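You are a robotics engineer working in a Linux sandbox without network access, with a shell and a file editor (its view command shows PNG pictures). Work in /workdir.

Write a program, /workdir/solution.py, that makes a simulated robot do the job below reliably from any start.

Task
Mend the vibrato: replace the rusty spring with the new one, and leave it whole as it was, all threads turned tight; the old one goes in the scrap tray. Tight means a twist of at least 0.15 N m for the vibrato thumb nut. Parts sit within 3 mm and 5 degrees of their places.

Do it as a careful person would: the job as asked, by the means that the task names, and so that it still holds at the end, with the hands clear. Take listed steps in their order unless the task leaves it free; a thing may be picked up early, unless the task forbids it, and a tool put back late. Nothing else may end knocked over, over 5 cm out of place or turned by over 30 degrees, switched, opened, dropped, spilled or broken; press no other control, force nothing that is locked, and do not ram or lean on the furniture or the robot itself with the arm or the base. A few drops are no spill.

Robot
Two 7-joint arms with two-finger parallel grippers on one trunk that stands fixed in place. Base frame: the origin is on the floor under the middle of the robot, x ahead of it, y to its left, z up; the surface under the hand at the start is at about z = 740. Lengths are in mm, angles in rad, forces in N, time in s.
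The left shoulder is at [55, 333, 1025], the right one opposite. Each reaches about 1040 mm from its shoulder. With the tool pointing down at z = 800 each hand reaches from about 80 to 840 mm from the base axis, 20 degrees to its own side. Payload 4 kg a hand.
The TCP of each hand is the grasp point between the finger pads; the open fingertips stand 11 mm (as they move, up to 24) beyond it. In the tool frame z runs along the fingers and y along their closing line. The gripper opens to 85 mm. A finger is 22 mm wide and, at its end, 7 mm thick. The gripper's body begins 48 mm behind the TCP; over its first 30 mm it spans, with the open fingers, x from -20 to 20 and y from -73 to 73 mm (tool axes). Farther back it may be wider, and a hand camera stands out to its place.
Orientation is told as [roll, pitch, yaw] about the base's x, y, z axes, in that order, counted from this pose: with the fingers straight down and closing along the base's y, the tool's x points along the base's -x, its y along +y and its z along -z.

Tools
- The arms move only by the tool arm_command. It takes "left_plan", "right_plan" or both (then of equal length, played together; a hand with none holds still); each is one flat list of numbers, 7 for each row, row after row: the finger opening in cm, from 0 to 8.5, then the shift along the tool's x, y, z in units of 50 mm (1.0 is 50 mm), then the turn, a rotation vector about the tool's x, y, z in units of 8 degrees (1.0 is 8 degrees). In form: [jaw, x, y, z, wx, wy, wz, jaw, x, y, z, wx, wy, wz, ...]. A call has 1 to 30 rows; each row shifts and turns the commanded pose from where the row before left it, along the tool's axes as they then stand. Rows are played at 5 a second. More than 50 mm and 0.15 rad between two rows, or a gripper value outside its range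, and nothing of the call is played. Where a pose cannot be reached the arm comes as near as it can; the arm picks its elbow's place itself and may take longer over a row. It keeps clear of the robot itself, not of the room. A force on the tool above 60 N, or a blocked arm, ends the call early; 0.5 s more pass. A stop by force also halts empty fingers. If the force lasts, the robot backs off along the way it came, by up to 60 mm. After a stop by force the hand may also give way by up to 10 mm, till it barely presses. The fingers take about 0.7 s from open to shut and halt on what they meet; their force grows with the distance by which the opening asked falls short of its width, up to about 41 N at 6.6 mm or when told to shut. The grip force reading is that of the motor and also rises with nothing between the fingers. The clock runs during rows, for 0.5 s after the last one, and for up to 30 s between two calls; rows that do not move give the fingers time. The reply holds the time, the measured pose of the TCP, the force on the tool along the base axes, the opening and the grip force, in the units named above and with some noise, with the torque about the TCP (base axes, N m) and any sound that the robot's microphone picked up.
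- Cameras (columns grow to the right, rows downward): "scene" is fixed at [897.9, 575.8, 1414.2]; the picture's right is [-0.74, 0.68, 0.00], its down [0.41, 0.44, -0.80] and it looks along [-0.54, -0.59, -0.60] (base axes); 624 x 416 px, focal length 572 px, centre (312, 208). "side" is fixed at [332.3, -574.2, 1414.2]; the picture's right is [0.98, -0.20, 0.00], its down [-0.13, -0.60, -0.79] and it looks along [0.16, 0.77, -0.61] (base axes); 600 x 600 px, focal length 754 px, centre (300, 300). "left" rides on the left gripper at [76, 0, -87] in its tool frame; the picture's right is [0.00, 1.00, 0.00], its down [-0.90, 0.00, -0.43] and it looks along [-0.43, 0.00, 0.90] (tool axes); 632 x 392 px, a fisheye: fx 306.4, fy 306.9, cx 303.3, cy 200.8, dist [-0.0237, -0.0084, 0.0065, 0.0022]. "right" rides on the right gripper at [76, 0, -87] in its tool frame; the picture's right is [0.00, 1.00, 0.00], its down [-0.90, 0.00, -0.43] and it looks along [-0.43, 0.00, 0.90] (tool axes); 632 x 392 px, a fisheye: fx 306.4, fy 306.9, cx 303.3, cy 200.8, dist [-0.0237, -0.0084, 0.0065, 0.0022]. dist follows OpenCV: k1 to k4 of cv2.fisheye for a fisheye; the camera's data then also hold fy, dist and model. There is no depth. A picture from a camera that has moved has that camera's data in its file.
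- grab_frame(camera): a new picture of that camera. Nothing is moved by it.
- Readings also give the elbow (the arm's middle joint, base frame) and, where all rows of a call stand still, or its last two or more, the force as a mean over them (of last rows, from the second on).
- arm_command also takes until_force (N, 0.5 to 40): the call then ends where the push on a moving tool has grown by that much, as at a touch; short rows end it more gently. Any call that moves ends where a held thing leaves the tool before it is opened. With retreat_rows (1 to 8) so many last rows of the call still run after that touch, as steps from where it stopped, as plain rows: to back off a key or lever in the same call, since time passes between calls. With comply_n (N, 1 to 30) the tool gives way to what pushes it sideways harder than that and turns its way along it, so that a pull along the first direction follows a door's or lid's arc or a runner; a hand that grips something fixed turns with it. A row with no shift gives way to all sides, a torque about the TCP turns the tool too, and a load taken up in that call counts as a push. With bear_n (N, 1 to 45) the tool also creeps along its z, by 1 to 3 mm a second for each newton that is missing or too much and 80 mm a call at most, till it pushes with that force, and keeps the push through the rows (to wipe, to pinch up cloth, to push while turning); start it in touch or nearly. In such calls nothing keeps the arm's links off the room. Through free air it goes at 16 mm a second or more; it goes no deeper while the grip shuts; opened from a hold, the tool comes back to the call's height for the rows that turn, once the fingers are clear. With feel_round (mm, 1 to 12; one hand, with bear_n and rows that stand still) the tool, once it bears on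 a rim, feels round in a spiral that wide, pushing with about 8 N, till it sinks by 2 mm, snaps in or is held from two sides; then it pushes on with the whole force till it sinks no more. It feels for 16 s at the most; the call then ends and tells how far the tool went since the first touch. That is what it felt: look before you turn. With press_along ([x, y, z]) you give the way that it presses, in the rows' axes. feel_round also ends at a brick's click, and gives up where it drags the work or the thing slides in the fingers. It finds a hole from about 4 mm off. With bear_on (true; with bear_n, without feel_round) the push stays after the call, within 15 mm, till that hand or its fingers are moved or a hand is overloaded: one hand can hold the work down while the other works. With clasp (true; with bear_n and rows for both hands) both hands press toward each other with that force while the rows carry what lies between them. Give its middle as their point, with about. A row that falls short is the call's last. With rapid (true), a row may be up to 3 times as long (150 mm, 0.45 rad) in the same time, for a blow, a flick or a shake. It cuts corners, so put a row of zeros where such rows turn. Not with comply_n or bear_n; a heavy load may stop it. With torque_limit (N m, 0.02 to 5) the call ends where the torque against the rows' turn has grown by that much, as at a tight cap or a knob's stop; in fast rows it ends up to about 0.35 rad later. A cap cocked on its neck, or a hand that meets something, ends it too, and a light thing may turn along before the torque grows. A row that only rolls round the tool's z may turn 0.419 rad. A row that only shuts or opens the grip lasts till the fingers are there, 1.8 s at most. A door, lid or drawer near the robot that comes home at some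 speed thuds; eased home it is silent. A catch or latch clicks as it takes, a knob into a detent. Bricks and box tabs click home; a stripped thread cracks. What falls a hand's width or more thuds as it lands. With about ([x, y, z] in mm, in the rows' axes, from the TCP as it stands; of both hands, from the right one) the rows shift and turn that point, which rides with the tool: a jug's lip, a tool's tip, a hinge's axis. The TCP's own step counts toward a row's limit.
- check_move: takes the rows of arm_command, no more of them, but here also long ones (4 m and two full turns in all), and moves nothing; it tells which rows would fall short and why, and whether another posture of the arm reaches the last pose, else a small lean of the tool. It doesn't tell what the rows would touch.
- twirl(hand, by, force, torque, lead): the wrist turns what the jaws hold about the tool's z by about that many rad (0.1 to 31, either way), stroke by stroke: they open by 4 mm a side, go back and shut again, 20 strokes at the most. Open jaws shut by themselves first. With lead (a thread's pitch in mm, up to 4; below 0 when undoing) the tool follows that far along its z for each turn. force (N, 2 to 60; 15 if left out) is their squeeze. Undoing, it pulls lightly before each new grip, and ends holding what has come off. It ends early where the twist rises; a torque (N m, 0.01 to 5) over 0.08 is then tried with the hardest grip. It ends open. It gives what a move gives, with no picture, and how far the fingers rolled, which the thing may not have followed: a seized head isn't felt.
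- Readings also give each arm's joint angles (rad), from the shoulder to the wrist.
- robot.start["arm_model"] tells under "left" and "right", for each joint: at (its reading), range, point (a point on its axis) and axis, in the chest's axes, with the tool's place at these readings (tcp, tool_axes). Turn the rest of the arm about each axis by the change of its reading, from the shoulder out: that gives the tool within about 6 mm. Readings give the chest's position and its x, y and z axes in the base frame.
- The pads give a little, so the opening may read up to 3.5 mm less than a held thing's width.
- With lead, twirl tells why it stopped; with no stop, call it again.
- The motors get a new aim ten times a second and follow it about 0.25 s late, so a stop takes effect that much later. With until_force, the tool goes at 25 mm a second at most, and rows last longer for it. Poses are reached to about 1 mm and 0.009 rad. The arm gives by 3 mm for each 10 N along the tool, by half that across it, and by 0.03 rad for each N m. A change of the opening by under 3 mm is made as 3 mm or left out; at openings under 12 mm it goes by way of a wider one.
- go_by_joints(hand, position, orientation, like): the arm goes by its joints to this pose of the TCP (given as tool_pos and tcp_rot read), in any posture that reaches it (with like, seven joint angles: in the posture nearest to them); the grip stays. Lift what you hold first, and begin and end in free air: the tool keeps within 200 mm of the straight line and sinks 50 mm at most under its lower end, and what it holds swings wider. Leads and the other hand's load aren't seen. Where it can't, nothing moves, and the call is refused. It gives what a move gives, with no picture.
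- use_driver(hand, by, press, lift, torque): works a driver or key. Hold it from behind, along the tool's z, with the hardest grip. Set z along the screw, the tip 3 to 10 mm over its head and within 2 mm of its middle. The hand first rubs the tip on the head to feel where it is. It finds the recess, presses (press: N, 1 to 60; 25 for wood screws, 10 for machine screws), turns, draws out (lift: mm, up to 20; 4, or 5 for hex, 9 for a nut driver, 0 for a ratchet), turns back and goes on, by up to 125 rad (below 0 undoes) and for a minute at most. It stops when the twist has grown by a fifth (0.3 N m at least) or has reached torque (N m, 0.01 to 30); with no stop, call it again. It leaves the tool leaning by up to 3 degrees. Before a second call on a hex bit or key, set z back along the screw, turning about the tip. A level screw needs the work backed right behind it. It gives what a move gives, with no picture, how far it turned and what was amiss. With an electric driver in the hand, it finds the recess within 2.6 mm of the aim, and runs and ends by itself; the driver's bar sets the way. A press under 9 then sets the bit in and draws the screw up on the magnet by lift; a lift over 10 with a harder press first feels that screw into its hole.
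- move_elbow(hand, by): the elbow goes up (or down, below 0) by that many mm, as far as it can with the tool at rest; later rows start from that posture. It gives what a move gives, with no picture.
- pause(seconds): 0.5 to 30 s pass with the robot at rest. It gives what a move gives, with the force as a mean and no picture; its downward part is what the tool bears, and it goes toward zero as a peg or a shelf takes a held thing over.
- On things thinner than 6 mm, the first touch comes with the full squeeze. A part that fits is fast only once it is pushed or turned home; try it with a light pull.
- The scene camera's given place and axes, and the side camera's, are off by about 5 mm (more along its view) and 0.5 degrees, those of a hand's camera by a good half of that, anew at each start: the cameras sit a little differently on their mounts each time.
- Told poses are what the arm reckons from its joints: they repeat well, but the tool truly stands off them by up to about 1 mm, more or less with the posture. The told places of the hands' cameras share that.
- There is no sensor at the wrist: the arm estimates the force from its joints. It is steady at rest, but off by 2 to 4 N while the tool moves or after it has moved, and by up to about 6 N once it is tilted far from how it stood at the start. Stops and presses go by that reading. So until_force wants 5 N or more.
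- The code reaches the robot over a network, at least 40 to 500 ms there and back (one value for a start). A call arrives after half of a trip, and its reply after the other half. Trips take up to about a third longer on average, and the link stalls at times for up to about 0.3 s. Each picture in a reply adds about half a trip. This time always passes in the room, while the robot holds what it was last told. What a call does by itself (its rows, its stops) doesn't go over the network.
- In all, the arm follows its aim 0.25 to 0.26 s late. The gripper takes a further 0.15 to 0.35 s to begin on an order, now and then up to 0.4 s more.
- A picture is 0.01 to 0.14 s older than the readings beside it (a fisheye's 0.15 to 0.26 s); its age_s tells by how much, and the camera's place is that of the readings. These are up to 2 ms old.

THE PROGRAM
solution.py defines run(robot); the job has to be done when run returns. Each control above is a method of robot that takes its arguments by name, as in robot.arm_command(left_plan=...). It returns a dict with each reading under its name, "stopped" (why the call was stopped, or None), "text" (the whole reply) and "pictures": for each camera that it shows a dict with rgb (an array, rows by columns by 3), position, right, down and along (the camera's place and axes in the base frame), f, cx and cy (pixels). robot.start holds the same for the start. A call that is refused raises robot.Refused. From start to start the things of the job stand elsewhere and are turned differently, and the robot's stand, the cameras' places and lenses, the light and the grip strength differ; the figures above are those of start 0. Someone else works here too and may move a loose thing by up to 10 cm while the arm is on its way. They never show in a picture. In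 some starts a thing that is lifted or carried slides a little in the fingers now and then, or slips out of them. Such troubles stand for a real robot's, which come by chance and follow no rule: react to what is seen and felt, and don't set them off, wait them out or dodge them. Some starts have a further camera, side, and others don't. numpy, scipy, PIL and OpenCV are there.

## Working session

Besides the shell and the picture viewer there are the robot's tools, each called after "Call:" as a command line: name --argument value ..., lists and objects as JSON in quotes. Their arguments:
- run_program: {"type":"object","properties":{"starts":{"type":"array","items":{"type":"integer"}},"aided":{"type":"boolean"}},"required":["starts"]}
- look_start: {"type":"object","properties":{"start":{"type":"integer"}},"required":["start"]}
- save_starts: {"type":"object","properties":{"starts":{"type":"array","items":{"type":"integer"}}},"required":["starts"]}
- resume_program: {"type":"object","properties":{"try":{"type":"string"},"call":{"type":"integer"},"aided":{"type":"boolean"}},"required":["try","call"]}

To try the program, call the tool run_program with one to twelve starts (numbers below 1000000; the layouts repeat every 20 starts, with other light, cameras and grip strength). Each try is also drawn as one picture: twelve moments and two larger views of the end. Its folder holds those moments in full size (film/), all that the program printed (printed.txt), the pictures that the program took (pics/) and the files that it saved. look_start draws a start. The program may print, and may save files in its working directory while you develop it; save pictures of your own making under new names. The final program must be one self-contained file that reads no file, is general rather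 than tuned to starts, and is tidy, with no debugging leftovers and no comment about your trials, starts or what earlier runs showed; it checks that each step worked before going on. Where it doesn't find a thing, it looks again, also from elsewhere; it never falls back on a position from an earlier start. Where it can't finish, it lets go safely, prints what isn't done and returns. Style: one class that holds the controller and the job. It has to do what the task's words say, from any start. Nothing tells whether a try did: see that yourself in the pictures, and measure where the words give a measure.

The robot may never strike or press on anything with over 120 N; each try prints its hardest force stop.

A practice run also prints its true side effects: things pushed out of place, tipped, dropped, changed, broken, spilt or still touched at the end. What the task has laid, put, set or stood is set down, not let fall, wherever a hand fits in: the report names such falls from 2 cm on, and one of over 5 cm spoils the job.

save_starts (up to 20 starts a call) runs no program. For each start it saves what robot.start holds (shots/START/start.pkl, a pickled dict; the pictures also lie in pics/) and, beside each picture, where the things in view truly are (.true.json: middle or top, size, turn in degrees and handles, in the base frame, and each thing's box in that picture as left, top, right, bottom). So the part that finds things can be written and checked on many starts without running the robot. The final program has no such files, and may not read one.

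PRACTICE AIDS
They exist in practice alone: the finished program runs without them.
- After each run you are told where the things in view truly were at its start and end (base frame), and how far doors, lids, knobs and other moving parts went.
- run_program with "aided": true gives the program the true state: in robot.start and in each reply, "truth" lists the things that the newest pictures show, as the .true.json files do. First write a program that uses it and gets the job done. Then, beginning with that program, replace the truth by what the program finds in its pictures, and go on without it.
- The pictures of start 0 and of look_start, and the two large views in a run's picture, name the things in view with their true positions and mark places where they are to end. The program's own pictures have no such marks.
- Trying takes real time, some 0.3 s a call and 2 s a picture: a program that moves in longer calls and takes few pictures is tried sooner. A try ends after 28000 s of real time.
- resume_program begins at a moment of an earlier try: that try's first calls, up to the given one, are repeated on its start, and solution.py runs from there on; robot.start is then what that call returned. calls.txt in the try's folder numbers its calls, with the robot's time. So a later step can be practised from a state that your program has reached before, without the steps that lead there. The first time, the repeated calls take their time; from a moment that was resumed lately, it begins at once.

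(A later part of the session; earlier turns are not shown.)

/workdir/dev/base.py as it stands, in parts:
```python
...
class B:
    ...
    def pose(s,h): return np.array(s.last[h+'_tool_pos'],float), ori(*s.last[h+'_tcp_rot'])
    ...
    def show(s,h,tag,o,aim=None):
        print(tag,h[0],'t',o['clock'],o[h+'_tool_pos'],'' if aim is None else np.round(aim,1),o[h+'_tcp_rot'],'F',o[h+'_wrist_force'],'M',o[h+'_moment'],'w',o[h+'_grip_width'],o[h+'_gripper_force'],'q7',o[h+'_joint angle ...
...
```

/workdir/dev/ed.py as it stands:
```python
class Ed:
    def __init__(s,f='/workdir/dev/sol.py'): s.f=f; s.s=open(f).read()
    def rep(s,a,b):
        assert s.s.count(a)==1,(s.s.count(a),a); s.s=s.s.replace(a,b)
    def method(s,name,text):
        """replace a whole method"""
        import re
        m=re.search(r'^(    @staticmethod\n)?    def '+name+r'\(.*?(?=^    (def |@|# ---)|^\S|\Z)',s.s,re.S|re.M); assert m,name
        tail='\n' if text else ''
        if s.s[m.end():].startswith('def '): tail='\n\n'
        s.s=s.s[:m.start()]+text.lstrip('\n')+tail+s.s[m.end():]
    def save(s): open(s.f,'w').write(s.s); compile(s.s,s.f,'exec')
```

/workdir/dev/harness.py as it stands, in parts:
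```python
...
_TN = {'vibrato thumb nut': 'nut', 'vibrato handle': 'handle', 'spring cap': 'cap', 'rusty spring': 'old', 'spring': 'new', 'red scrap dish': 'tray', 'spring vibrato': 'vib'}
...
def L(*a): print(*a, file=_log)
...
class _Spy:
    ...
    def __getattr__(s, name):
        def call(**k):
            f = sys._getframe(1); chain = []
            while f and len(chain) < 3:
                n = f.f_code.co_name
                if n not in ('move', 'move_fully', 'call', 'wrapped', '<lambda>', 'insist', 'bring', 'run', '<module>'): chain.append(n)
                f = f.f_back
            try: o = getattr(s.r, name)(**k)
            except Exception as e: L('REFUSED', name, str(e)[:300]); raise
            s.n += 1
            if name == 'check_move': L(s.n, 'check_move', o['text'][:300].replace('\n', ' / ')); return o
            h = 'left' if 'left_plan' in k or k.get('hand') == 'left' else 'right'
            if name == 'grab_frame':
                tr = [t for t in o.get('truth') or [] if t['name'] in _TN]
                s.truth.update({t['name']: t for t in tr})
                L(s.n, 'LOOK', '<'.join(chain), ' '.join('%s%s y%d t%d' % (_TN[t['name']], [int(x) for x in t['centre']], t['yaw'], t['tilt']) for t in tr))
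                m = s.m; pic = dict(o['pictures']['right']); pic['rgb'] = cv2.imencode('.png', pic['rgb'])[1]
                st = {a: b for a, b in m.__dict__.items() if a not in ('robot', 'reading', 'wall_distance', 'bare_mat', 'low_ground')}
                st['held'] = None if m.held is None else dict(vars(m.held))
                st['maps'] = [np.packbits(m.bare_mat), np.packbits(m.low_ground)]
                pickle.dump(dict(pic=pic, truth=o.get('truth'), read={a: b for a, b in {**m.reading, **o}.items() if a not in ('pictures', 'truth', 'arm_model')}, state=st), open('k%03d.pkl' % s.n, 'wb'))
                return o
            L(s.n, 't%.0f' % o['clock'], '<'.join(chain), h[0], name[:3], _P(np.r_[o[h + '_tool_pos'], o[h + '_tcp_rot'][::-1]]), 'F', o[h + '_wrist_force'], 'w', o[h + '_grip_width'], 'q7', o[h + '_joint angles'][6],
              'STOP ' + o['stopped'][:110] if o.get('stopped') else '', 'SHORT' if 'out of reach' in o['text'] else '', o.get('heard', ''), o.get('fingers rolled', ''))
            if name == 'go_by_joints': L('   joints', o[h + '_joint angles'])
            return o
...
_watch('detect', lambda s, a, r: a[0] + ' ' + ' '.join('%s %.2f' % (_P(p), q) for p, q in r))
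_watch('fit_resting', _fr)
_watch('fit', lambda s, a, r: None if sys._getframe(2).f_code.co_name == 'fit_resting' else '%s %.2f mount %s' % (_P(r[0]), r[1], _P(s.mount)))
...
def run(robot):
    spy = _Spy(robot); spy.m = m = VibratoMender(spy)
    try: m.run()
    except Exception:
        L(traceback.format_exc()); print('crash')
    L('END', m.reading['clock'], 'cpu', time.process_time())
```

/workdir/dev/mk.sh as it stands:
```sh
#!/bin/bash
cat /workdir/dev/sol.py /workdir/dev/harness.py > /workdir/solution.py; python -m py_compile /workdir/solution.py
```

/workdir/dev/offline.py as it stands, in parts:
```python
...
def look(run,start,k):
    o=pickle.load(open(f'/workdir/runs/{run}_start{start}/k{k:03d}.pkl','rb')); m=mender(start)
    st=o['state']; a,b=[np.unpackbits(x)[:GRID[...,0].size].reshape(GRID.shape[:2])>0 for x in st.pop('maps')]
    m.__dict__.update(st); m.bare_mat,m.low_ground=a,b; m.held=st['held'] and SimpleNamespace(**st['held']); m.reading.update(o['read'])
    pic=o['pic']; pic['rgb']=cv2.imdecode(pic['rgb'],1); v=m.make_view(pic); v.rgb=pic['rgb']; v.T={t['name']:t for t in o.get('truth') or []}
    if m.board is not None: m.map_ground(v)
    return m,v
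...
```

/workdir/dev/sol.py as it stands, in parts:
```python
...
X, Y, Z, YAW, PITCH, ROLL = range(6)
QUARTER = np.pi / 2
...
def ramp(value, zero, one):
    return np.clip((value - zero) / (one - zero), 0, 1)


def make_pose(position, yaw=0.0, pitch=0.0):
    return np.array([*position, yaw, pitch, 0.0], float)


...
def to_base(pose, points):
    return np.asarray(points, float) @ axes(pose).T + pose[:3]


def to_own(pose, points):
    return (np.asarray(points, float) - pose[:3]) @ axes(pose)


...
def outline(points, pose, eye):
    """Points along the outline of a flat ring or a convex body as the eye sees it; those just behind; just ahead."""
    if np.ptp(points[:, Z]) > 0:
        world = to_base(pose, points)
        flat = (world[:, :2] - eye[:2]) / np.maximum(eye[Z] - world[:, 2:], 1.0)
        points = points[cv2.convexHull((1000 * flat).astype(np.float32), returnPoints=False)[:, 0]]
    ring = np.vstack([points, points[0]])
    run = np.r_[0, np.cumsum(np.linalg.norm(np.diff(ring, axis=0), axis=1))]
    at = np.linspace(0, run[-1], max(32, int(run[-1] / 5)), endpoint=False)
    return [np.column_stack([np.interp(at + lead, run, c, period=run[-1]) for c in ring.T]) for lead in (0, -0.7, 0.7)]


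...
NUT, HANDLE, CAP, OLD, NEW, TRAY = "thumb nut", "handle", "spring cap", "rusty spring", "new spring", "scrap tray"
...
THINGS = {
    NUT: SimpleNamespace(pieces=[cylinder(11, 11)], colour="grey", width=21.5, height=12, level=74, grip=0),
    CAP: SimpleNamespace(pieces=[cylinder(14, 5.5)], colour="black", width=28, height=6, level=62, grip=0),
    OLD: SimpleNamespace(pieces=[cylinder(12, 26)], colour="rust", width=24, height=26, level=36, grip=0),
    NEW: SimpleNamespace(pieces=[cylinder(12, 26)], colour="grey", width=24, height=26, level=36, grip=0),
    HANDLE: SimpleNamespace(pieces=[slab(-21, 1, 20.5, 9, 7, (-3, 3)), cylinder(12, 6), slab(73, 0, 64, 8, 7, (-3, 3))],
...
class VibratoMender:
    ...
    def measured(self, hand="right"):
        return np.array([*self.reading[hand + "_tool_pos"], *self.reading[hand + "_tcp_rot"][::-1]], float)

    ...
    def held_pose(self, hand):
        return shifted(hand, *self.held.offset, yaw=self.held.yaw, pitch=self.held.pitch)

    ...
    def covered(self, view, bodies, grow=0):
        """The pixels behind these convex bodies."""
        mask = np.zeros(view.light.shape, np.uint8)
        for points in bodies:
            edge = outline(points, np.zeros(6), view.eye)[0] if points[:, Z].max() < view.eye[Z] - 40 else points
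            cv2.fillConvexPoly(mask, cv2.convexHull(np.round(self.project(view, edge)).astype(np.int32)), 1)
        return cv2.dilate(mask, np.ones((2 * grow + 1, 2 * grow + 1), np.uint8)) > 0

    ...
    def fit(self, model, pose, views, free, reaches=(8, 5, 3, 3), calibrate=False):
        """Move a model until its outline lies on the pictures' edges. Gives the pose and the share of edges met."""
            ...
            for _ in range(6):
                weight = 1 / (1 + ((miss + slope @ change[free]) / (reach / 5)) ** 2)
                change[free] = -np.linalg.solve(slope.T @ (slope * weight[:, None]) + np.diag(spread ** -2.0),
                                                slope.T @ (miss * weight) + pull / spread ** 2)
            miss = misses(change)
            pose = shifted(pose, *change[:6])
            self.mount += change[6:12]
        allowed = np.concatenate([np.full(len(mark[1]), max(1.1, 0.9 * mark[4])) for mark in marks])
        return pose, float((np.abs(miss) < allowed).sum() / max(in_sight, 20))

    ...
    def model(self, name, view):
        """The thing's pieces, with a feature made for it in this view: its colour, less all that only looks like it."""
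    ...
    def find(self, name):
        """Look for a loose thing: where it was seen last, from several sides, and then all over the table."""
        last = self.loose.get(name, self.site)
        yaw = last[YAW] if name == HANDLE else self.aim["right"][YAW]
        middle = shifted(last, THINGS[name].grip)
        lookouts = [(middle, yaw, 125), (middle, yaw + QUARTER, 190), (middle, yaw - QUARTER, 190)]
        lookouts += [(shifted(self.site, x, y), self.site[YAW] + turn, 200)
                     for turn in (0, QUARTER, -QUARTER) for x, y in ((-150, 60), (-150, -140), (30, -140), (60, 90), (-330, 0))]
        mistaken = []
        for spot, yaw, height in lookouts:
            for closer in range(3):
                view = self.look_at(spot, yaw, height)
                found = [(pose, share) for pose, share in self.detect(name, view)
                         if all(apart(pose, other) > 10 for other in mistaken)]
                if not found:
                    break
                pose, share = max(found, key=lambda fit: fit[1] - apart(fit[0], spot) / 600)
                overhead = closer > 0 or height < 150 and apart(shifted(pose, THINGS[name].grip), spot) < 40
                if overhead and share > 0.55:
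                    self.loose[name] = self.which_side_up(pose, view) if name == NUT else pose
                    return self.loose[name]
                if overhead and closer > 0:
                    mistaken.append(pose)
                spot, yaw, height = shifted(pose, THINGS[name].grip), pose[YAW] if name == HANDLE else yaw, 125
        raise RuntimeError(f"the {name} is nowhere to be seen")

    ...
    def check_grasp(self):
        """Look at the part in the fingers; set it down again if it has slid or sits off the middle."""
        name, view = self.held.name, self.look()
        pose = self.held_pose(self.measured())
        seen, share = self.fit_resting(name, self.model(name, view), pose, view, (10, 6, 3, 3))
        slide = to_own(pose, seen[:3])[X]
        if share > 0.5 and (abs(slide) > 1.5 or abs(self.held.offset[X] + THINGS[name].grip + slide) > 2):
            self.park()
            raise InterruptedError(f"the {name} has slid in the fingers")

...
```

View /tmp/a.png

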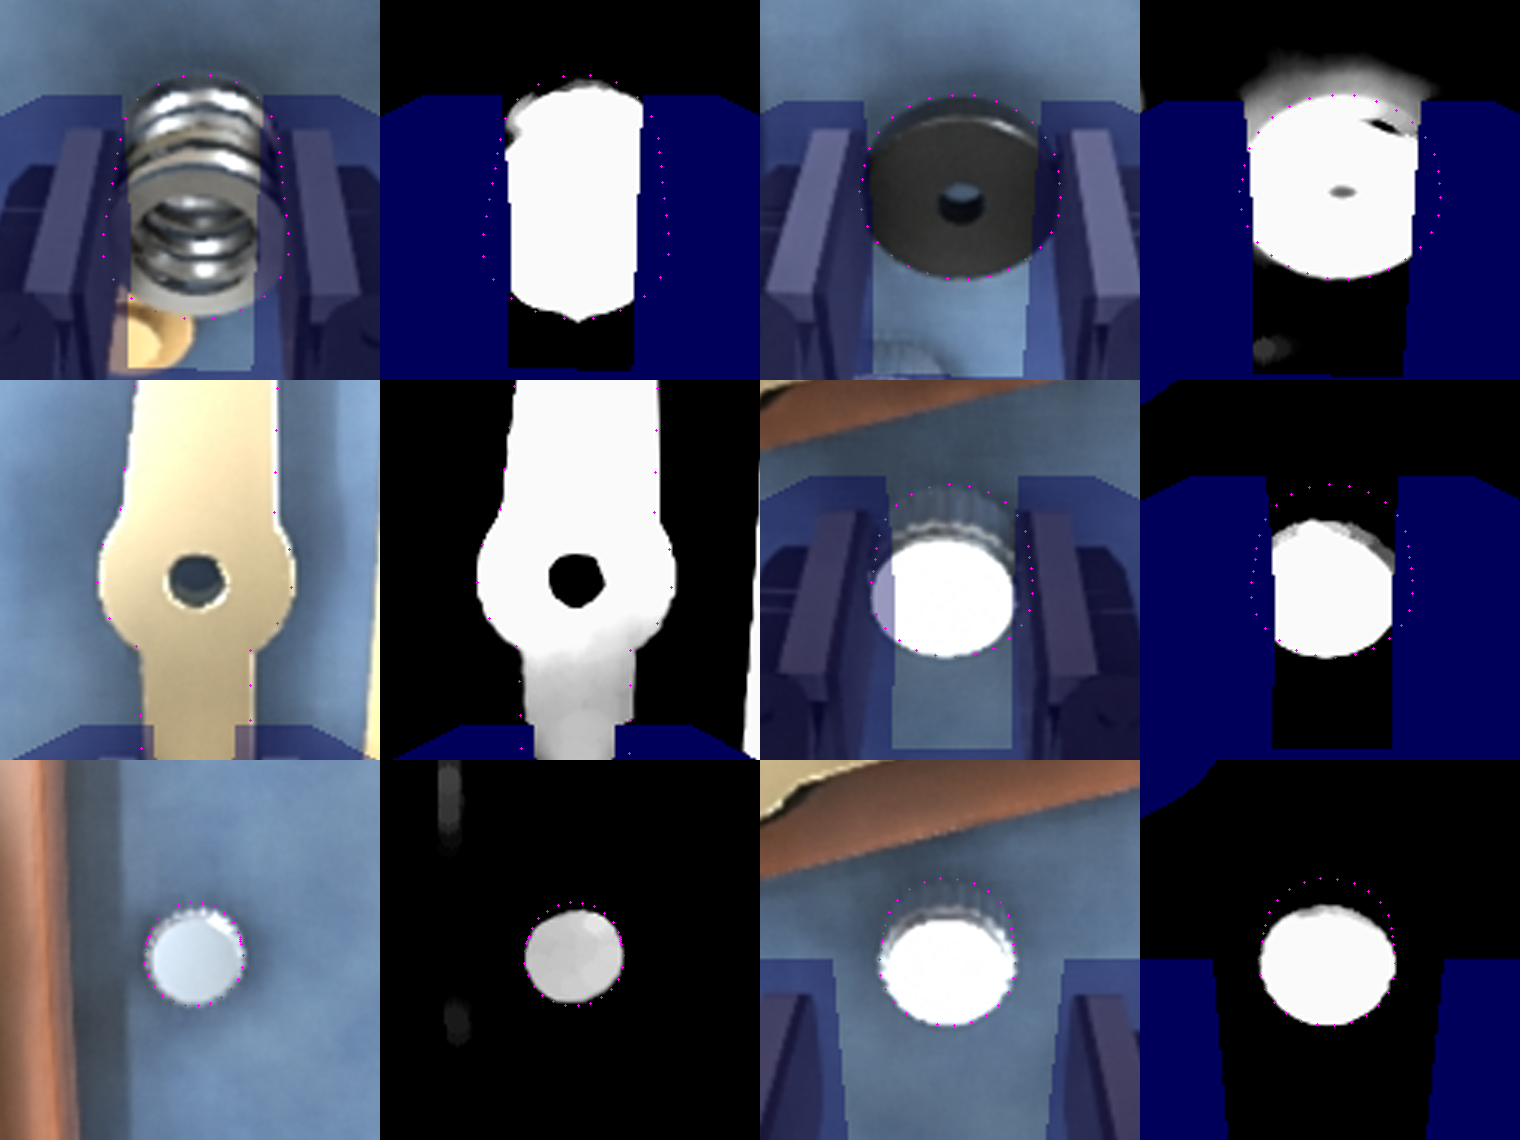

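```bash
cd /workdir/dev; python - <<'E'
from ed import Ed
e=Ed()
e.method('fit_resting','''
    def fit_resting(self, name, model, pose, view, reaches=(8, 5, 3, 3), free=(X, Y)):
        """Fit a thing that keeps its height and its lean."""
        (points, feature), = model
        lying = abs(np.sin(pose[PITCH])) > 0.9
        # Polished flanks mirror the ground and do not show.
        points = points * ((0.73, 0.73, 1) if name == NEW and lying else 1)
        points = to_base(make_pose((0, 0, 0), 0, pose[PITCH]), points)
        if name == NUT and not lying:
            points[:, Z] = np.maximum(points[:, Z], 3.5)
        if Y in free and (name in (HANDLE, TRAY) or lying):
            free += (YAW,)
        level, share = self.fit([(points, feature)], make_pose(pose[:3], pose[YAW]), [view], free, reaches)
        inside = view.features[name][self.covered(view, [to_base(level, piece) for piece in THINGS[name].pieces]
                                                  if name == HANDLE else [to_base(level, points)])]
        inside = inside[np.isfinite(inside)]
        return make_pose(level[:3], level[YAW], pose[PITCH]), share * ramp(inside.sum() / (len(inside) + 10), 40, 70)
''')
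e.rep('''max(32, int(run[-1] / 5))''','''max(48, int(run[-1] / 4))''')
e.rep('''max(in_sight, 20))''','''max(in_sight, 14))''')
e.rep('''view, (10, 6, 3, 3))
        slide''','''view, (10, 6, 3, 3), (X,))
        slide''')
e.rep('''        lookouts = [(middle, yaw, 125), (middle, yaw + QUARTER, 190), (middle, yaw - QUARTER, 190)]
''','''        close = 185 if name == TRAY else 125
        lookouts = [(middle, yaw, close), (middle, yaw + QUARTER, 190), (middle, yaw - QUARTER, 190)]
''')
e.rep('''closer > 0 or height < 150 and''','''closer > 0 or height == close and''')
e.rep('''pose[YAW] if name == HANDLE else yaw, 125''','''pose[YAW] if name == HANDLE else yaw, close''')
e.save()
e=Ed('harness.py')
e.rep('''                m = s.m; pic''','''                if s.m.held:
                    for t in tr:
                        if _TN[t['name']] == {NUT: 'nut', CAP: 'cap', HANDLE: 'handle', OLD: 'old', NEW: 'new'}[s.m.held.name]:
                            L('   > inhand', _TN[t['name']], to_own(s.m.measured(), t['centre']) - s.m.held.offset - (48 * np.cos(s.m.held.yaw) * (s.m.held.name == HANDLE), 0, 0), 'tilt', t['tilt'])
                m = s.m; pic''')
e.save()
E
python - <<'E'
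from offline import *
for k,name in ((140,NEW),(160,CAP),(178,HANDLE),(197,NUT),(189,NUT),(192,NUT)):
    m,v=look('011',0,k); pose=m.held_pose(m.measured()) if m.held else m.loose[name]
    p,sh=m.fit_resting(name,m.model(name,v),pose,v,(10,6,3,3),(X,) if m.held else (X,Y)); print(name,to_own(pose,p[:3]),sh)
E
./mk.sh
```

```text
new spring [ 0.85 -0.   -0.  ] 0.5714286
spring cap [-0.12  0.    0.  ] 0.8695652
handle [-0.15  0.    0.  ] 0.4848485
thumb nut [ 0.34  0.   -0.  ] 1.0
thumb nut [-0.62 -0.03 -0.  ] 1.0
thumb nut [-0.02  0.85  0.  ] 1.0
```

Call:
run_program --starts '[1,2,3,4,5,6,7,8,9,10,11,12]' --aided true

```text
start 1: the program ran to its end; ended at 601 s after 248 calls; force stops 0; side effects: none; picture: runs/012_start1/film.png
truly, at the start (base frame, mm): spring middle [368.0, -131.0, 766.0], turned 97.0 degrees; spring cap middle [370.0, 5.0, 818.0], turned -90.0 degrees; vibrato handle middle [370.0, 53.0, 824.0], turned -90.0 degrees; vibrato thumb nut middle [370.0, 5.0, 833.0], turned -90.0 degrees; rusty spring middle [370.0, 5.0, 802.0], turned -90.0 degrees; scrap tray top [273.0, 18.0, 757.0], turned 98.0 degrees; vibrato leaflet middle [706.0, -83.0, 873.0], turned -82.0 degrees; spring vibrato middle [396.0, 10.0, 793.0], turned -90.0 degrees; flannel middle [665.0, 333.0, 760.0], its own corners [[660.0, 436.0, 741.0], [599.0, 326.0, 742.0], [670.0, 209.0, 754.0], [735.0, 430.0, 741.0]], 30% lying open; vibrato work board middle [376.0, 35.0, 750.0], turned -90.0 degrees; red scrap dish middle [273.0, 18.0, 766.0], turned 98.0 degrees
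truly, at the end (base frame, mm): spring middle [373.0, 5.0, 802.0], turned 82.0 degrees; spring cap middle [372.0, 5.0, 818.0], turned -93.0 degrees; vibrato handle middle [372.0, 52.0, 824.0], turned -90.0 degrees; vibrato thumb nut middle [372.0, 5.0, 833.0], turned 48.0 degrees; rusty spring middle [275.0, 18.0, 770.0], turned -82.0 degrees; scrap tray top [273.0, 18.0, 757.0], turned 98.0 degrees; spring vibrato middle [398.0, 10.0, 793.0], turned -89.0 degrees; vibrato work board middle [376.0, 35.0, 750.0], turned -90.0 degrees; red scrap dish middle [273.0, 18.0, 766.0], turned 98.0 degrees; vibrato leaflet middle [706.0, -83.0, 873.0], turned -82.0 degrees; flannel middle [665.0, 333.0, 760.0], its own corners [[660.0, 436.0, 741.0], [599.0, 326.0, 742.0], [670.0, 209.0, 754.0], [735.0, 430.0, 741.0]], 30% lying open
The vibrato is mended.

start 2: the program ran to its end; ended at 276 s after 122 calls; force stops 0; side effects: none; picture: runs/012_start2/film.png
truly, at the start (base frame, mm): spring middle [576.0, -90.0, 766.0], turned -92.0 degrees; spring cap middle [520.0, 155.0, 818.0], turned -90.0 degrees; vibrato handle middle [520.0, 203.0, 824.0], turned -90.0 degrees; vibrato thumb nut middle [520.0, 155.0, 833.0], turned -90.0 degrees; rusty spring middle [520.0, 155.0, 802.0], turned -90.0 degrees; scrap tray top [451.0, -50.0, 757.0], turned -90.0 degrees; red scrap dish middle [451.0, -50.0, 766.0], turned -90.0 degrees; vibrato work board middle [526.0, 185.0, 750.0], turned -90.0 degrees; spring vibrato middle [546.0, 160.0, 793.0], turned -90.0 degrees; flannel middle [815.0, 484.0, 760.0], its own corners [[810.0, 586.0, 741.0], [749.0, 476.0, 742.0], [820.0, 360.0, 754.0], [885.0, 580.0, 741.0]], 30% lying open
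truly, at the end (base frame, mm): spring middle [576.0, -90.0, 766.0], turned -92.0 degrees; spring cap middle [521.0, 156.0, 818.0], turned -85.0 degrees; vibrato handle middle [445.0, 219.0, 756.0], turned -106.0 degrees; vibrato thumb nut middle [452.0, 160.0, 759.0], turned -158.0 degrees; rusty spring middle [520.0, 156.0, 802.0], turned -90.0 degrees; scrap tray top [451.0, -50.0, 757.0], turned -90.0 degrees; spring vibrato middle [546.0, 161.0, 793.0], turned -90.0 degrees; vibrato work board middle [526.0, 185.0, 750.0], turned -90.0 degrees; flannel middle [815.0, 484.0, 760.0], its own corners [[810.0, 586.0, 741.0], [749.0, 476.0, 742.0], [820.0, 360.0, 754.0], [885.0, 580.0, 741.0]], 30% lying open; red scrap dish middle [451.0, -50.0, 766.0], turned -90.0 degrees; vibrato leaflet middle [859.0, 89.0, 873.0], turned -89.0 degrees
Trying again: the right hand did not get where it was sent.
Trying again: the right hand did not get where it was sent.
Trying again: the right hand did not get where it was sent.
Trying again: the right hand did not get where it was sent.
Trying again: the right hand did not get where it was sent.
Trying again: the right hand did not get where it was sent.
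Trying again: the right hand did not get where it was sent.
Trying again: the right hand did not get where it was sent.
Stopped: too many tries went wrong. Not done: take off the handle; take off the spring cap; put the rusty spring in the scrap tray; put on the new spring; put the spring cap back; put the handle back; screw the thumb nut on; tighten the thumb nut.
Trying again: the right hand did not get where it was sent.
Trying again: the right hand did not get where it was sent.
Trying again: the right hand did not get where it was sent.
Trying again: the right hand did not get where it was sent.
Trying again: the right hand did not get where it was sent.
Trying again: the right hand did not get where it was sent.
Trying again: the right hand did not get where it was sent.
Trying again: the right hand did not get where it was sent.
Could not lay the part aside: too many tries went wrong.

start 3: the program ran to its end; ended at 431 s after 272 calls; force stops 0; side effects: none; picture: runs/012_start3/film.png
truly, at the start (base frame, mm): spring middle [559.0, -93.0, 752.0], turned -86.0 degrees; spring cap middle [370.0, 105.0, 818.0], turned -90.0 degrees; vibrato handle middle [370.0, 153.0, 824.0], turned -90.0 degrees; vibrato thumb nut middle [370.0, 105.0, 833.0], turned -90.0 degrees; rusty spring middle [370.0, 105.0, 802.0], turned -90.0 degrees; scrap tray top [367.0, -112.0, 757.0], turned -51.0 degrees; red scrap dish middle [367.0, -112.0, 766.0], turned -51.0 degrees; vibrato leaflet middle [718.0, 81.0, 873.0], turned -97.0 degrees; flannel middle [665.0, 433.0, 760.0], its own corners [[660.0, 536.0, 741.0], [599.0, 426.0, 742.0], [670.0, 309.0, 754.0], [735.0, 530.0, 741.0]], 30% lying open; spring vibrato middle [396.0, 110.0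, 793.0], turned -90.0 degrees; vibrato work board middle [376.0, 135.0, 750.0], turned -90.0 degrees
truly, at the end (base frame, mm): spring middle [370.0, 106.0, 802.0], turned -165.0 degrees; spring cap middle [298.0, 33.0, 756.0], turned 179.0 degrees; vibrato handle middle [260.0, 196.0, 756.0], turned -90.0 degrees; vibrato thumb nut middle [308.0, 104.0, 759.0], turned 113.0 degrees; rusty spring middle [367.0, -110.0, 770.0], turned 39.0 degrees; scrap tray top [367.0, -112.0, 757.0], turned -51.0 degrees; spring vibrato middle [396.0, 111.0, 793.0], turned -90.0 degrees; vibrato work board middle [376.0, 135.0, 750.0], turned -90.0 degrees; red scrap dish middle [367.0, -112.0, 766.0], turned -51.0 degrees; flannel middle [665.0, 433.0, 760.0], its own corners [[660.0, 536.0, 741.0], [599.0, 426.0, 742.0], [670.0, 309.0, 754.0], [735.0, 530.0, 741.0]], 30% lying open; vibrato leaflet middle [718.0, 81.0, 873.0], turned -97.0 degrees
Trying again: the part would not go home.
Trying again: the spring cap is not where it was a moment ago.
Trying again: the spring cap is not where it was a moment ago.
Trying again: the spring cap is not where it was a moment ago.
Trying again: the spring cap is not where it was a moment ago.
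Trying again: the spring cap is not where it was a moment ago.
Trying again: the spring cap is not where it was a moment ago.
Trying again: the spring cap is not where it was a moment ago.
Trying again: the spring cap is not where it was a moment ago.
Stopped: too many tries went wrong. Not done: put the spring cap back; put the handle back; screw the thumb nut on; tighten the thumb nut.

start 4: the program ran to its end; ended at 379 s after 220 calls; force stops 0; side effects: none; picture: runs/012_start4/film.png
truly, at the start (base frame, mm): spring middle [532.0, -49.0, 766.0], turned -172.0 degrees; spring cap middle [420.0, 105.0, 818.0], turned -90.0 degrees; vibrato handle middle [420.0, 153.0, 824.0], turned -90.0 degrees; vibrato thumb nut middle [420.0, 105.0, 833.0], turned -90.0 degrees; rusty spring middle [420.0, 105.0, 802.0], turned -90.0 degrees; scrap tray top [485.0, -150.0, 757.0], turned -175.0 degrees; red scrap dish middle [485.0, -150.0, 766.0], turned -175.0 degrees; spring vibrato middle [446.0, 110.0, 793.0], turned -90.0 degrees; vibrato work board middle [426.0, 135.0, 750.0], turned -90.0 degrees; vibrato leaflet middle [727.0, 83.0, 873.0], turned -99.0 degrees; flannel middle [715.0, 434.0, 760.0], its own corners [[710.0, 536.0, 741.0], [649.0, 426.0, 742.0], [720.0, 309.0, 754.0], [785.0, 530.0, 741.0]], 30% lying open
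truly, at the end (base frame, mm): spring middle [420.0, 106.0, 802.0], turned -170.0 degrees; spring cap middle [341.0, 175.0, 756.0], turned -89.0 degrees; vibrato handle middle [401.0, -24.0, 756.0], turned 179.0 degrees; vibrato thumb nut middle [355.0, 104.0, 759.0], turned -158.0 degrees; rusty spring middle [487.0, -150.0, 770.0], turned -71.0 degrees; scrap tray top [485.0, -150.0, 757.0], turned -175.0 degrees; spring vibrato middle [446.0, 111.0, 793.0], turned -91.0 degrees; vibrato work board middle [426.0, 135.0, 750.0], turned -90.0 degrees; flannel middle [715.0, 434.0, 760.0], its own corners [[710.0, 536.0, 741.0], [649.0, 426.0, 742.0], [720.0, 309.0, 754.0], [785.0, 530.0, 741.0]], 30% lying open; red scrap dish middle [485.0, -150.0, 766.0], turned -175.0 degrees; vibrato leaflet middle [727.0, 83.0, 873.0], turned -99.0 degrees
Trying again: the right hand did not get where it was sent.
Trying again: the right hand did not get where it was sent.
Trying again: the spring cap is not where it was a moment ago.
Trying again: the spring cap is not where it was a moment ago.
Trying again: the spring cap is not where it was a moment ago.
Trying again: the spring cap is not where it was a moment ago.
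Trying again: the spring cap is not where it was a moment ago.
Trying again: the spring cap is not where it was a moment ago.
Trying again: the spring cap is not where it was a moment ago.
Trying again: the spring cap is not where it was a moment ago.
Stopped: too many tries went wrong. Not done: put the spring cap back; put the handle back; screw the thumb nut on; tighten the thumb nut.

start 5: the program ran to its end; ended at 197 s after 90 calls; force stops 0; side effects: none; picture: runs/012_start5/film.png
truly, at the start (base frame, mm): spring middle [541.0, -177.0, 753.0], turned 118.0 degrees; spring cap middle [370.0, 5.0, 818.0], turned -90.0 degrees; vibrato handle middle [370.0, 53.0, 824.0], turned -90.0 degrees; vibrato thumb nut middle [370.0, 5.0, 833.0], turned -90.0 degrees; rusty spring middle [370.0, 5.0, 802.0], turned -90.0 degrees; scrap tray top [301.0, -200.0, 757.0], turned -90.0 degrees; red scrap dish middle [301.0, -200.0, 766.0], turned -90.0 degrees; spring vibrato middle [396.0, 10.0, 793.0], turned -90.0 degrees; vibrato work board middle [376.0, 35.0, 750.0], turned -90.0 degrees; vibrato leaflet middle [718.0, -22.0, 873.0], turned -84.0 degrees
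truly, at the end (base frame, mm): spring middle [541.0, -177.0, 753.0], turned 118.0 degrees; spring cap middle [368.0, 5.0, 818.0], turned -89.0 degrees; vibrato handle middle [368.0, 52.0, 816.0], turned -90.0 degrees; vibrato thumb nut middle [307.0, 8.0, 759.0], turned -68.0 degrees; rusty spring middle [369.0, 5.0, 802.0], turned -90.0 degrees; scrap tray top [301.0, -200.0, 757.0], turned -90.0 degrees; spring vibrato middle [394.0, 11.0, 793.0], turned -90.0 degrees; vibrato work board middle [376.0, 35.0, 750.0], turned -90.0 degrees; red scrap dish middle [301.0, -200.0, 766.0], turned -90.0 degrees; flannel middle [665.0, 333.0, 760.0], its own corners [[660.0, 436.0, 741.0], [599.0, 326.0, 742.0], [670.0, 209.0, 754.0], [735.0, 430.0, 741.0]], 30% lying open; vibrato leaflet middle [718.0, -22.0, 873.0], turned -84.0 degrees
Stopped: there is no free place for the handle. Not done: take off the handle; take off the spring cap; put the rusty spring in the scrap tray; put on the new spring; put the spring cap back; put the handle back; screw the thumb nut on; tighten the thumb nut.
Could not lay the part aside: there is no free place for the handle.

start 6: the program ran to its end; ended at 604 s after 253 calls; force stops 0; side effects: none; picture: runs/012_start6/film.png
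truly, at the start (base frame, mm): spring middle [601.0, -85.0, 766.0], turned -21.0 degrees; spring cap middle [470.0, 105.0, 818.0], turned -90.0 degrees; vibrato handle middle [470.0, 153.0, 824.0], turned -90.0 degrees; vibrato thumb nut middle [470.0, 105.0, 833.0], turned -90.0 degrees; rusty spring middle [470.0, 105.0, 802.0], turned -90.0 degrees; scrap tray top [474.0, -117.0, 757.0], turned 168.0 degrees; red scrap dish middle [474.0, -117.0, 766.0], turned 168.0 degrees; spring vibrato middle [496.0, 110.0, 793.0], turned -90.0 degrees; vibrato work board middle [476.0, 135.0, 750.0], turned -90.0 degrees; flannel middle [765.0, 434.0, 760.0], its own corners [[760.0, 536.0, 741.0], [699.0, 426.0, 742.0], [770.0, 310.0, 754.0], [835.0, 530.0, 741.0]], 30% lying open; vibrato leaflet middle [800.0, -25.0, 873.0], turned -86.0 degrees
truly, at the end (base frame, mm): spring middle [469.0, 108.0, 802.0], turned -97.0 degrees; spring cap middle [468.0, 108.0, 818.0], turned -90.0 degrees; vibrato handle middle [469.0, 155.0, 824.0], turned -91.0 degrees; vibrato thumb nut middle [469.0, 108.0, 833.0], turned -12.0 degrees; rusty spring middle [473.0, -117.0, 770.0], turned -101.0 degrees; scrap tray top [474.0, -117.0, 757.0], turned 168.0 degrees; spring vibrato middle [495.0, 113.0, 793.0], turned -90.0 degrees; vibrato work board middle [476.0, 135.0, 750.0], turned -90.0 degrees; red scrap dish middle [474.0, -117.0, 766.0], turned 168.0 degrees; flannel middle [765.0, 434.0, 760.0], its own corners [[760.0, 536.0, 741.0], [699.0, 426.0, 742.0], [770.0, 310.0, 754.0], [835.0, 530.0, 741.0]], 30% lying open; vibrato leaflet middle [800.0, -25.0, 873.0], turned -86.0 degrees
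The vibrato is mended.

start 7: the program ran to its end; ended at 532 s after 326 calls; force stops 0; side effects: none; picture: runs/012_start7/film.png
truly, at the start (base frame, mm): spring middle [464.0, -185.0, 766.0], turned -146.0 degrees; spring cap middle [420.0, 55.0, 818.0], turned -90.0 degrees; vibrato handle middle [420.0, 103.0, 824.0], turned -90.0 degrees; vibrato thumb nut middle [420.0, 55.0, 833.0], turned -90.0 degrees; rusty spring middle [420.0, 55.0, 802.0], turned -90.0 degrees; scrap tray top [351.0, -150.0, 757.0], turned -90.0 degrees; spring vibrato middle [446.0, 60.0, 793.0], turned -90.0 degrees; red scrap dish middle [351.0, -150.0, 766.0], turned -90.0 degrees; vibrato work board middle [426.0, 85.0, 750.0], turned -90.0 degrees; vibrato leaflet middle [710.0, -40.0, 873.0], turned -85.0 degrees
truly, at the end (base frame, mm): spring middle [421.0, 54.0, 802.0], turned 134.0 degrees; spring cap middle [357.0, -16.0, 756.0], turned -177.0 degrees; vibrato handle middle [308.0, 149.0, 756.0], turned -90.0 degrees; vibrato thumb nut middle [355.0, 56.0, 759.0], turned 22.0 degrees; rusty spring middle [352.0, -152.0, 770.0], turned -1.0 degrees; scrap tray top [351.0, -150.0, 757.0], turned -90.0 degrees; red scrap dish middle [351.0, -150.0, 766.0], turned -90.0 degrees; vibrato work board middle [426.0, 85.0, 750.0], turned -90.0 degrees; spring vibrato middle [446.0, 60.0, 793.0], turned -90.0 degrees; flannel middle [715.0, 383.0, 760.0], its own corners [[710.0, 486.0, 741.0], [649.0, 376.0, 742.0], [720.0, 259.0, 754.0], [785.0, 480.0, 741.0]], 30% lying open; vibrato leaflet middle [710.0, -40.0, 873.0], turned -85.0 degrees
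Trying again: the part would not go home.
Trying again: the part would not go home.
Trying again: the spring cap is not where it was a moment ago.
Trying again: the spring cap is not where it was a moment ago.
Trying again: the spring cap is not where it was a moment ago.
Trying again: the spring cap is not where it was a moment ago.
Trying again: the spring cap is not where it was a moment ago.
Stopped: the spring cap is nowhere to be seen. Not done: put the spring cap back; put the handle back; screw the thumb nut on; tighten the thumb nut.

start 8: the program ran to its end; ended at 422 s after 265 calls; force stops 0; side effects: none; picture: runs/012_start8/film.png
truly, at the start (base frame, mm): spring middle [533.0, -232.0, 766.0], turned 174.0 degrees; spring cap middle [420.0, 5.0, 818.0], turned -90.0 degrees; vibrato handle middle [420.0, 53.0, 824.0], turned -90.0 degrees; vibrato thumb nut middle [420.0, 5.0, 833.0], turned -90.0 degrees; rusty spring middle [420.0, 5.0, 802.0], turned -90.0 degrees; scrap tray top [426.0, -168.0, 757.0], turned -178.0 degrees; spring vibrato middle [446.0, 10.0, 793.0], turned -90.0 degrees; vibrato work board middle [426.0, 35.0, 750.0], turned -90.0 degrees; red scrap dish middle [426.0, -168.0, 766.0], turned -178.0 degrees; vibrato leaflet middle [757.0, -114.0, 873.0], turned -92.0 degrees; flannel middle [715.0, 334.0, 760.0], its own corners [[710.0, 436.0, 741.0], [649.0, 326.0, 742.0], [720.0, 209.0, 754.0], [785.0, 430.0, 741.0]], 30% lying open
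truly, at the end (base frame, mm): spring middle [421.0, 4.0, 802.0], turned 78.0 degrees; spring cap middle [357.0, -64.0, 756.0], turned -178.0 degrees; vibrato handle middle [310.0, 116.0, 756.0], turned -90.0 degrees; vibrato thumb nut middle [356.0, 7.0, 759.0], turned 113.0 degrees; rusty spring middle [428.0, -167.0, 770.0], turned 2.0 degrees; scrap tray top [426.0, -168.0, 757.0], turned -178.0 degrees; spring vibrato middle [448.0, 9.0, 793.0], turned -90.0 degrees; red scrap dish middle [426.0, -168.0, 766.0], turned -178.0 degrees; vibrato work board middle [426.0, 35.0, 750.0], turned -90.0 degrees; flannel middle [715.0, 334.0, 760.0], its own corners [[710.0, 436.0, 741.0], [649.0, 326.0, 742.0], [720.0, 209.0, 754.0], [785.0, 430.0, 741.0]], 30% lying open; vibrato leaflet middle [757.0, -114.0, 873.0], turned -92.0 degrees
Trying again: the right hand did not get where it was sent.
Trying again: the right hand did not get where it was sent.
Trying again: the right hand did not get where it was sent.
Trying again: the right hand did not get where it was sent.
Trying again: the new spring is not where it was a moment ago.
Trying again: the spring cap is not where it was a moment ago.
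Trying again: the spring cap is not where it was a moment ago.
Trying again: the spring cap is not where it was a moment ago.
Trying again: the spring cap is not where it was a moment ago.
Trying again: the spring cap is not where it was a moment ago.
Trying again: the spring cap is not where it was a moment ago.
Trying again: the spring cap is not where it was a moment ago.
Trying again: the spring cap is not where it was a moment ago.
Stopped: too many tries went wrong. Not done: put the spring cap back; put the handle back; screw the thumb nut on; tighten the thumb nut.

start 9: the program ran to its end; ended at 333 s after 199 calls; force stops 0; side effects: none; picture: runs/012_start9/film.png
truly, at the start (base frame, mm): spring middle [541.0, -159.0, 766.0], turned 96.0 degrees; spring cap middle [420.0, -45.0, 818.0], turned -90.0 degrees; vibrato handle middle [420.0, 3.0, 824.0], turned -90.0 degrees; vibrato thumb nut middle [420.0, -45.0, 833.0], turned -90.0 degrees; rusty spring middle [420.0, -45.0, 802.0], turned -90.0 degrees; scrap tray top [351.0, -250.0, 757.0], turned -90.0 degrees; red scrap dish middle [351.0, -250.0, 766.0], turned -90.0 degrees; spring vibrato middle [446.0, -40.0, 793.0], turned -90.0 degrees; vibrato work board middle [426.0, -15.0, 750.0], turned -90.0 degrees; vibrato leaflet middle [762.0, -165.0, 873.0], turned -69.0 degrees
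truly, at the end (base frame, mm): spring middle [420.0, -43.0, 802.0], turned 6.0 degrees; spring cap middle [354.0, -112.0, 756.0], turned 157.0 degrees; vibrato handle middle [308.0, 51.0, 756.0], turned -90.0 degrees; vibrato thumb nut middle [356.0, -40.0, 759.0], turned -158.0 degrees; rusty spring middle [353.0, -249.0, 770.0], turned 0.0 degrees; scrap tray top [351.0, -250.0, 757.0], turned -90.0 degrees; spring vibrato middle [446.0, -38.0, 793.0], turned -90.0 degrees; vibrato work board middle [426.0, -15.0, 750.0], turned -90.0 degrees; red scrap dish middle [351.0, -250.0, 766.0], turned -90.0 degrees; flannel middle [715.0, 284.0, 760.0], its own corners [[710.0, 386.0, 741.0], [649.0, 276.0, 742.0], [720.0, 159.0, 754.0], [785.0, 380.0, 741.0]], 30% lying open; vibrato leaflet middle [762.0, -165.0, 873.0], turned -69.0 degrees
Trying again: the spring cap is not where it was a moment ago.
Trying again: the spring cap is not where it was a moment ago.
Trying again: the spring cap is not where it was a moment ago.
Trying again: the spring cap is not where it was a moment ago.
Trying again: the spring cap is not where it was a moment ago.
Trying again: the spring cap is not where it was a moment ago.
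Trying again: the spring cap is not where it was a moment ago.
Trying again: the spring cap is not where it was a moment ago.
Stopped: too many tries went wrong. Not done: put the spring cap back; put the handle back; screw the thumb nut on; tighten the thumb nut.

start 10: the program ran to its end; ended at 536 s after 241 calls; force stops 0; side effects: none; picture: runs/012_start10/film.png
truly, at the start (base frame, mm): spring middle [294.0, 59.0, 766.0], turned 98.0 degrees; spring cap middle [370.0, 55.0, 818.0], turned -90.0 degrees; vibrato handle middle [370.0, 103.0, 824.0], turned -90.0 degrees; vibrato thumb nut middle [370.0, 55.0, 833.0], turned -90.0 degrees; rusty spring middle [370.0, 55.0, 802.0], turned -90.0 degrees; scrap tray top [417.0, -192.0, 757.0], turned -19.0 degrees; red scrap dish middle [417.0, -192.0, 766.0], turned -19.0 degrees; vibrato leaflet middle [695.0, -17.0, 873.0], turned -82.0 degrees; flannel middle [665.0, 383.0, 760.0], its own corners [[660.0, 486.0, 741.0], [599.0, 376.0, 742.0], [670.0, 259.0, 754.0], [735.0, 480.0, 741.0]], 30% lying open; spring vibrato middle [396.0, 60.0, 793.0], turned -90.0 degrees; vibrato work board middle [376.0, 85.0, 750.0], turned -90.0 degrees
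truly, at the end (base frame, mm): spring middle [368.0, 56.0, 802.0], turned 22.0 degrees; spring cap middle [369.0, 56.0, 818.0], turned -92.0 degrees; vibrato handle middle [369.0, 103.0, 824.0], turned -91.0 degrees; vibrato thumb nut middle [369.0, 56.0, 833.0], turned 51.0 degrees; rusty spring middle [419.0, -191.0, 770.0], turned -19.0 degrees; scrap tray top [417.0, -192.0, 757.0], turned -19.0 degrees; spring vibrato middle [395.0, 61.0, 793.0], turned -90.0 degrees; vibrato work board middle [376.0, 85.0, 750.0], turned -90.0 degrees; red scrap dish middle [417.0, -192.0, 766.0], turned -19.0 degrees; vibrato leaflet middle [695.0, -17.0, 873.0], turned -82.0 degrees; flannel middle [665.0, 383.0, 760.0], its own corners [[660.0, 486.0, 741.0], [599.0, 376.0, 742.0], [670.0, 259.0, 754.0], [735.0, 480.0, 741.0]], 30% lying open
The vibrato is mended.

start 11: the program ran to its end; ended at 516 s after 285 calls; force stops 0; side effects: none; picture: runs/012_start11/film.png
truly, at the start (base frame, mm): spring middle [556.0, -58.0, 766.0], turned -179.0 degrees; spring cap middle [420.0, 5.0, 818.0], turned -90.0 degrees; vibrato handle middle [420.0, 53.0, 824.0], turned -90.0 degrees; vibrato thumb nut middle [420.0, 5.0, 833.0], turned -90.0 degrees; rusty spring middle [420.0, 5.0, 802.0], turned -90.0 degrees; scrap tray top [505.0, -257.0, 757.0], turned 38.0 degrees; red scrap dish middle [505.0, -257.0, 766.0], turned 38.0 degrees; spring vibrato middle [446.0, 10.0, 793.0], turned -90.0 degrees; vibrato work board middle [426.0, 35.0, 750.0], turned -90.0 degrees; flannel middle [715.0, 334.0, 760.0], its own corners [[710.0, 436.0, 741.0], [649.0, 326.0, 742.0], [720.0, 209.0, 754.0], [785.0, 430.0, 741.0]], 30% lying open; vibrato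 leaflet middle [733.0, -86.0, 873.0], turned -85.0 degrees
truly, at the end (base frame, mm): spring middle [419.0, 3.0, 802.0], turned 164.0 degrees; spring cap middle [419.0, 3.0, 818.0], turned -89.0 degrees; vibrato handle middle [434.0, -128.0, 756.0], turned -180.0 degrees; vibrato thumb nut middle [356.0, 0.0, 759.0], turned -158.0 degrees; rusty spring middle [504.0, -257.0, 770.0], turned -52.0 degrees; scrap tray top [505.0, -257.0, 757.0], turned 38.0 degrees; red scrap dish middle [505.0, -257.0, 766.0], turned 38.0 degrees; vibrato work board middle [426.0, 35.0, 750.0], turned -90.0 degrees; spring vibrato middle [445.0, 9.0, 793.0], turned -90.0 degrees; flannel middle [715.0, 334.0, 760.0], its own corners [[710.0, 436.0, 741.0], [649.0, 326.0, 742.0], [720.0, 209.0, 754.0], [785.0, 430.0, 741.0]], 30% lying open; vibrato leaflet middle [733.0, -86.0, 873.0], turned -85.0 degrees
Trying again: the part would not go home.
Stopped: the handle is nowhere to be seen. Not done: put the handle back; screw the thumb nut on; tighten the thumb nut.

start 12: the program ran to its end; ended at 726 s after 348 calls; force stops 0; side effects: none; picture: runs/012_start12/film.png
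truly, at the start (base frame, mm): spring middle [573.0, -104.0, 766.0], turned -144.0 degrees; spring cap middle [420.0, 5.0, 818.0], turned -90.0 degrees; vibrato handle middle [420.0, 53.0, 824.0], turned -90.0 degrees; vibrato thumb nut middle [420.0, 5.0, 833.0], turned -90.0 degrees; rusty spring middle [420.0, 5.0, 802.0], turned -90.0 degrees; scrap tray top [407.0, -170.0, 757.0], turned -171.0 degrees; spring vibrato middle [446.0, 10.0, 793.0], turned -90.0 degrees; red scrap dish middle [407.0, -170.0, 766.0], turned -171.0 degrees; vibrato work board middle [426.0, 35.0, 750.0], turned -90.0 degrees; flannel middle [715.0, 334.0, 760.0], its own corners [[710.0, 436.0, 741.0], [649.0, 326.0, 742.0], [720.0, 209.0, 754.0], [785.0, 430.0, 741.0]], 30% lying open; vibrato leaflet middle [771.0, -143.0, 873.0], turned -82.0 degrees
truly, at the end (base frame, mm): spring middle [416.0, 7.0, 802.0], turned 125.0 degrees; spring cap middle [416.0, 7.0, 818.0], turned -92.0 degrees; vibrato handle middle [416.0, 54.0, 824.0], turned -91.0 degrees; vibrato thumb nut middle [416.0, 7.0, 833.0], turned 35.0 degrees; rusty spring middle [406.0, -170.0, 770.0], turned -81.0 degrees; scrap tray top [407.0, -170.0, 757.0], turned -171.0 degrees; spring vibrato middle [442.0, 12.0, 793.0], turned -90.0 degrees; vibrato work board middle [426.0, 35.0, 750.0], turned -90.0 degrees; red scrap dish middle [407.0, -170.0, 766.0], turned -171.0 degrees; flannel middle [715.0, 334.0, 760.0], its own corners [[710.0, 436.0, 741.0], [649.0, 326.0, 742.0], [720.0, 209.0, 754.0], [785.0, 430.0, 741.0]], 30% lying open; care kit work board middle [466.0, -135.0, 576.0], turned -90.0 degrees; vibrato leaflet middle [771.0, -143.0, 873.0], turned -82.0 degrees
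Trying again: the handle slipped out of the fingers.
Trying again: the new spring is not where it was a moment ago.
Trying again: the part would not go home.
The vibrato is mended.
```

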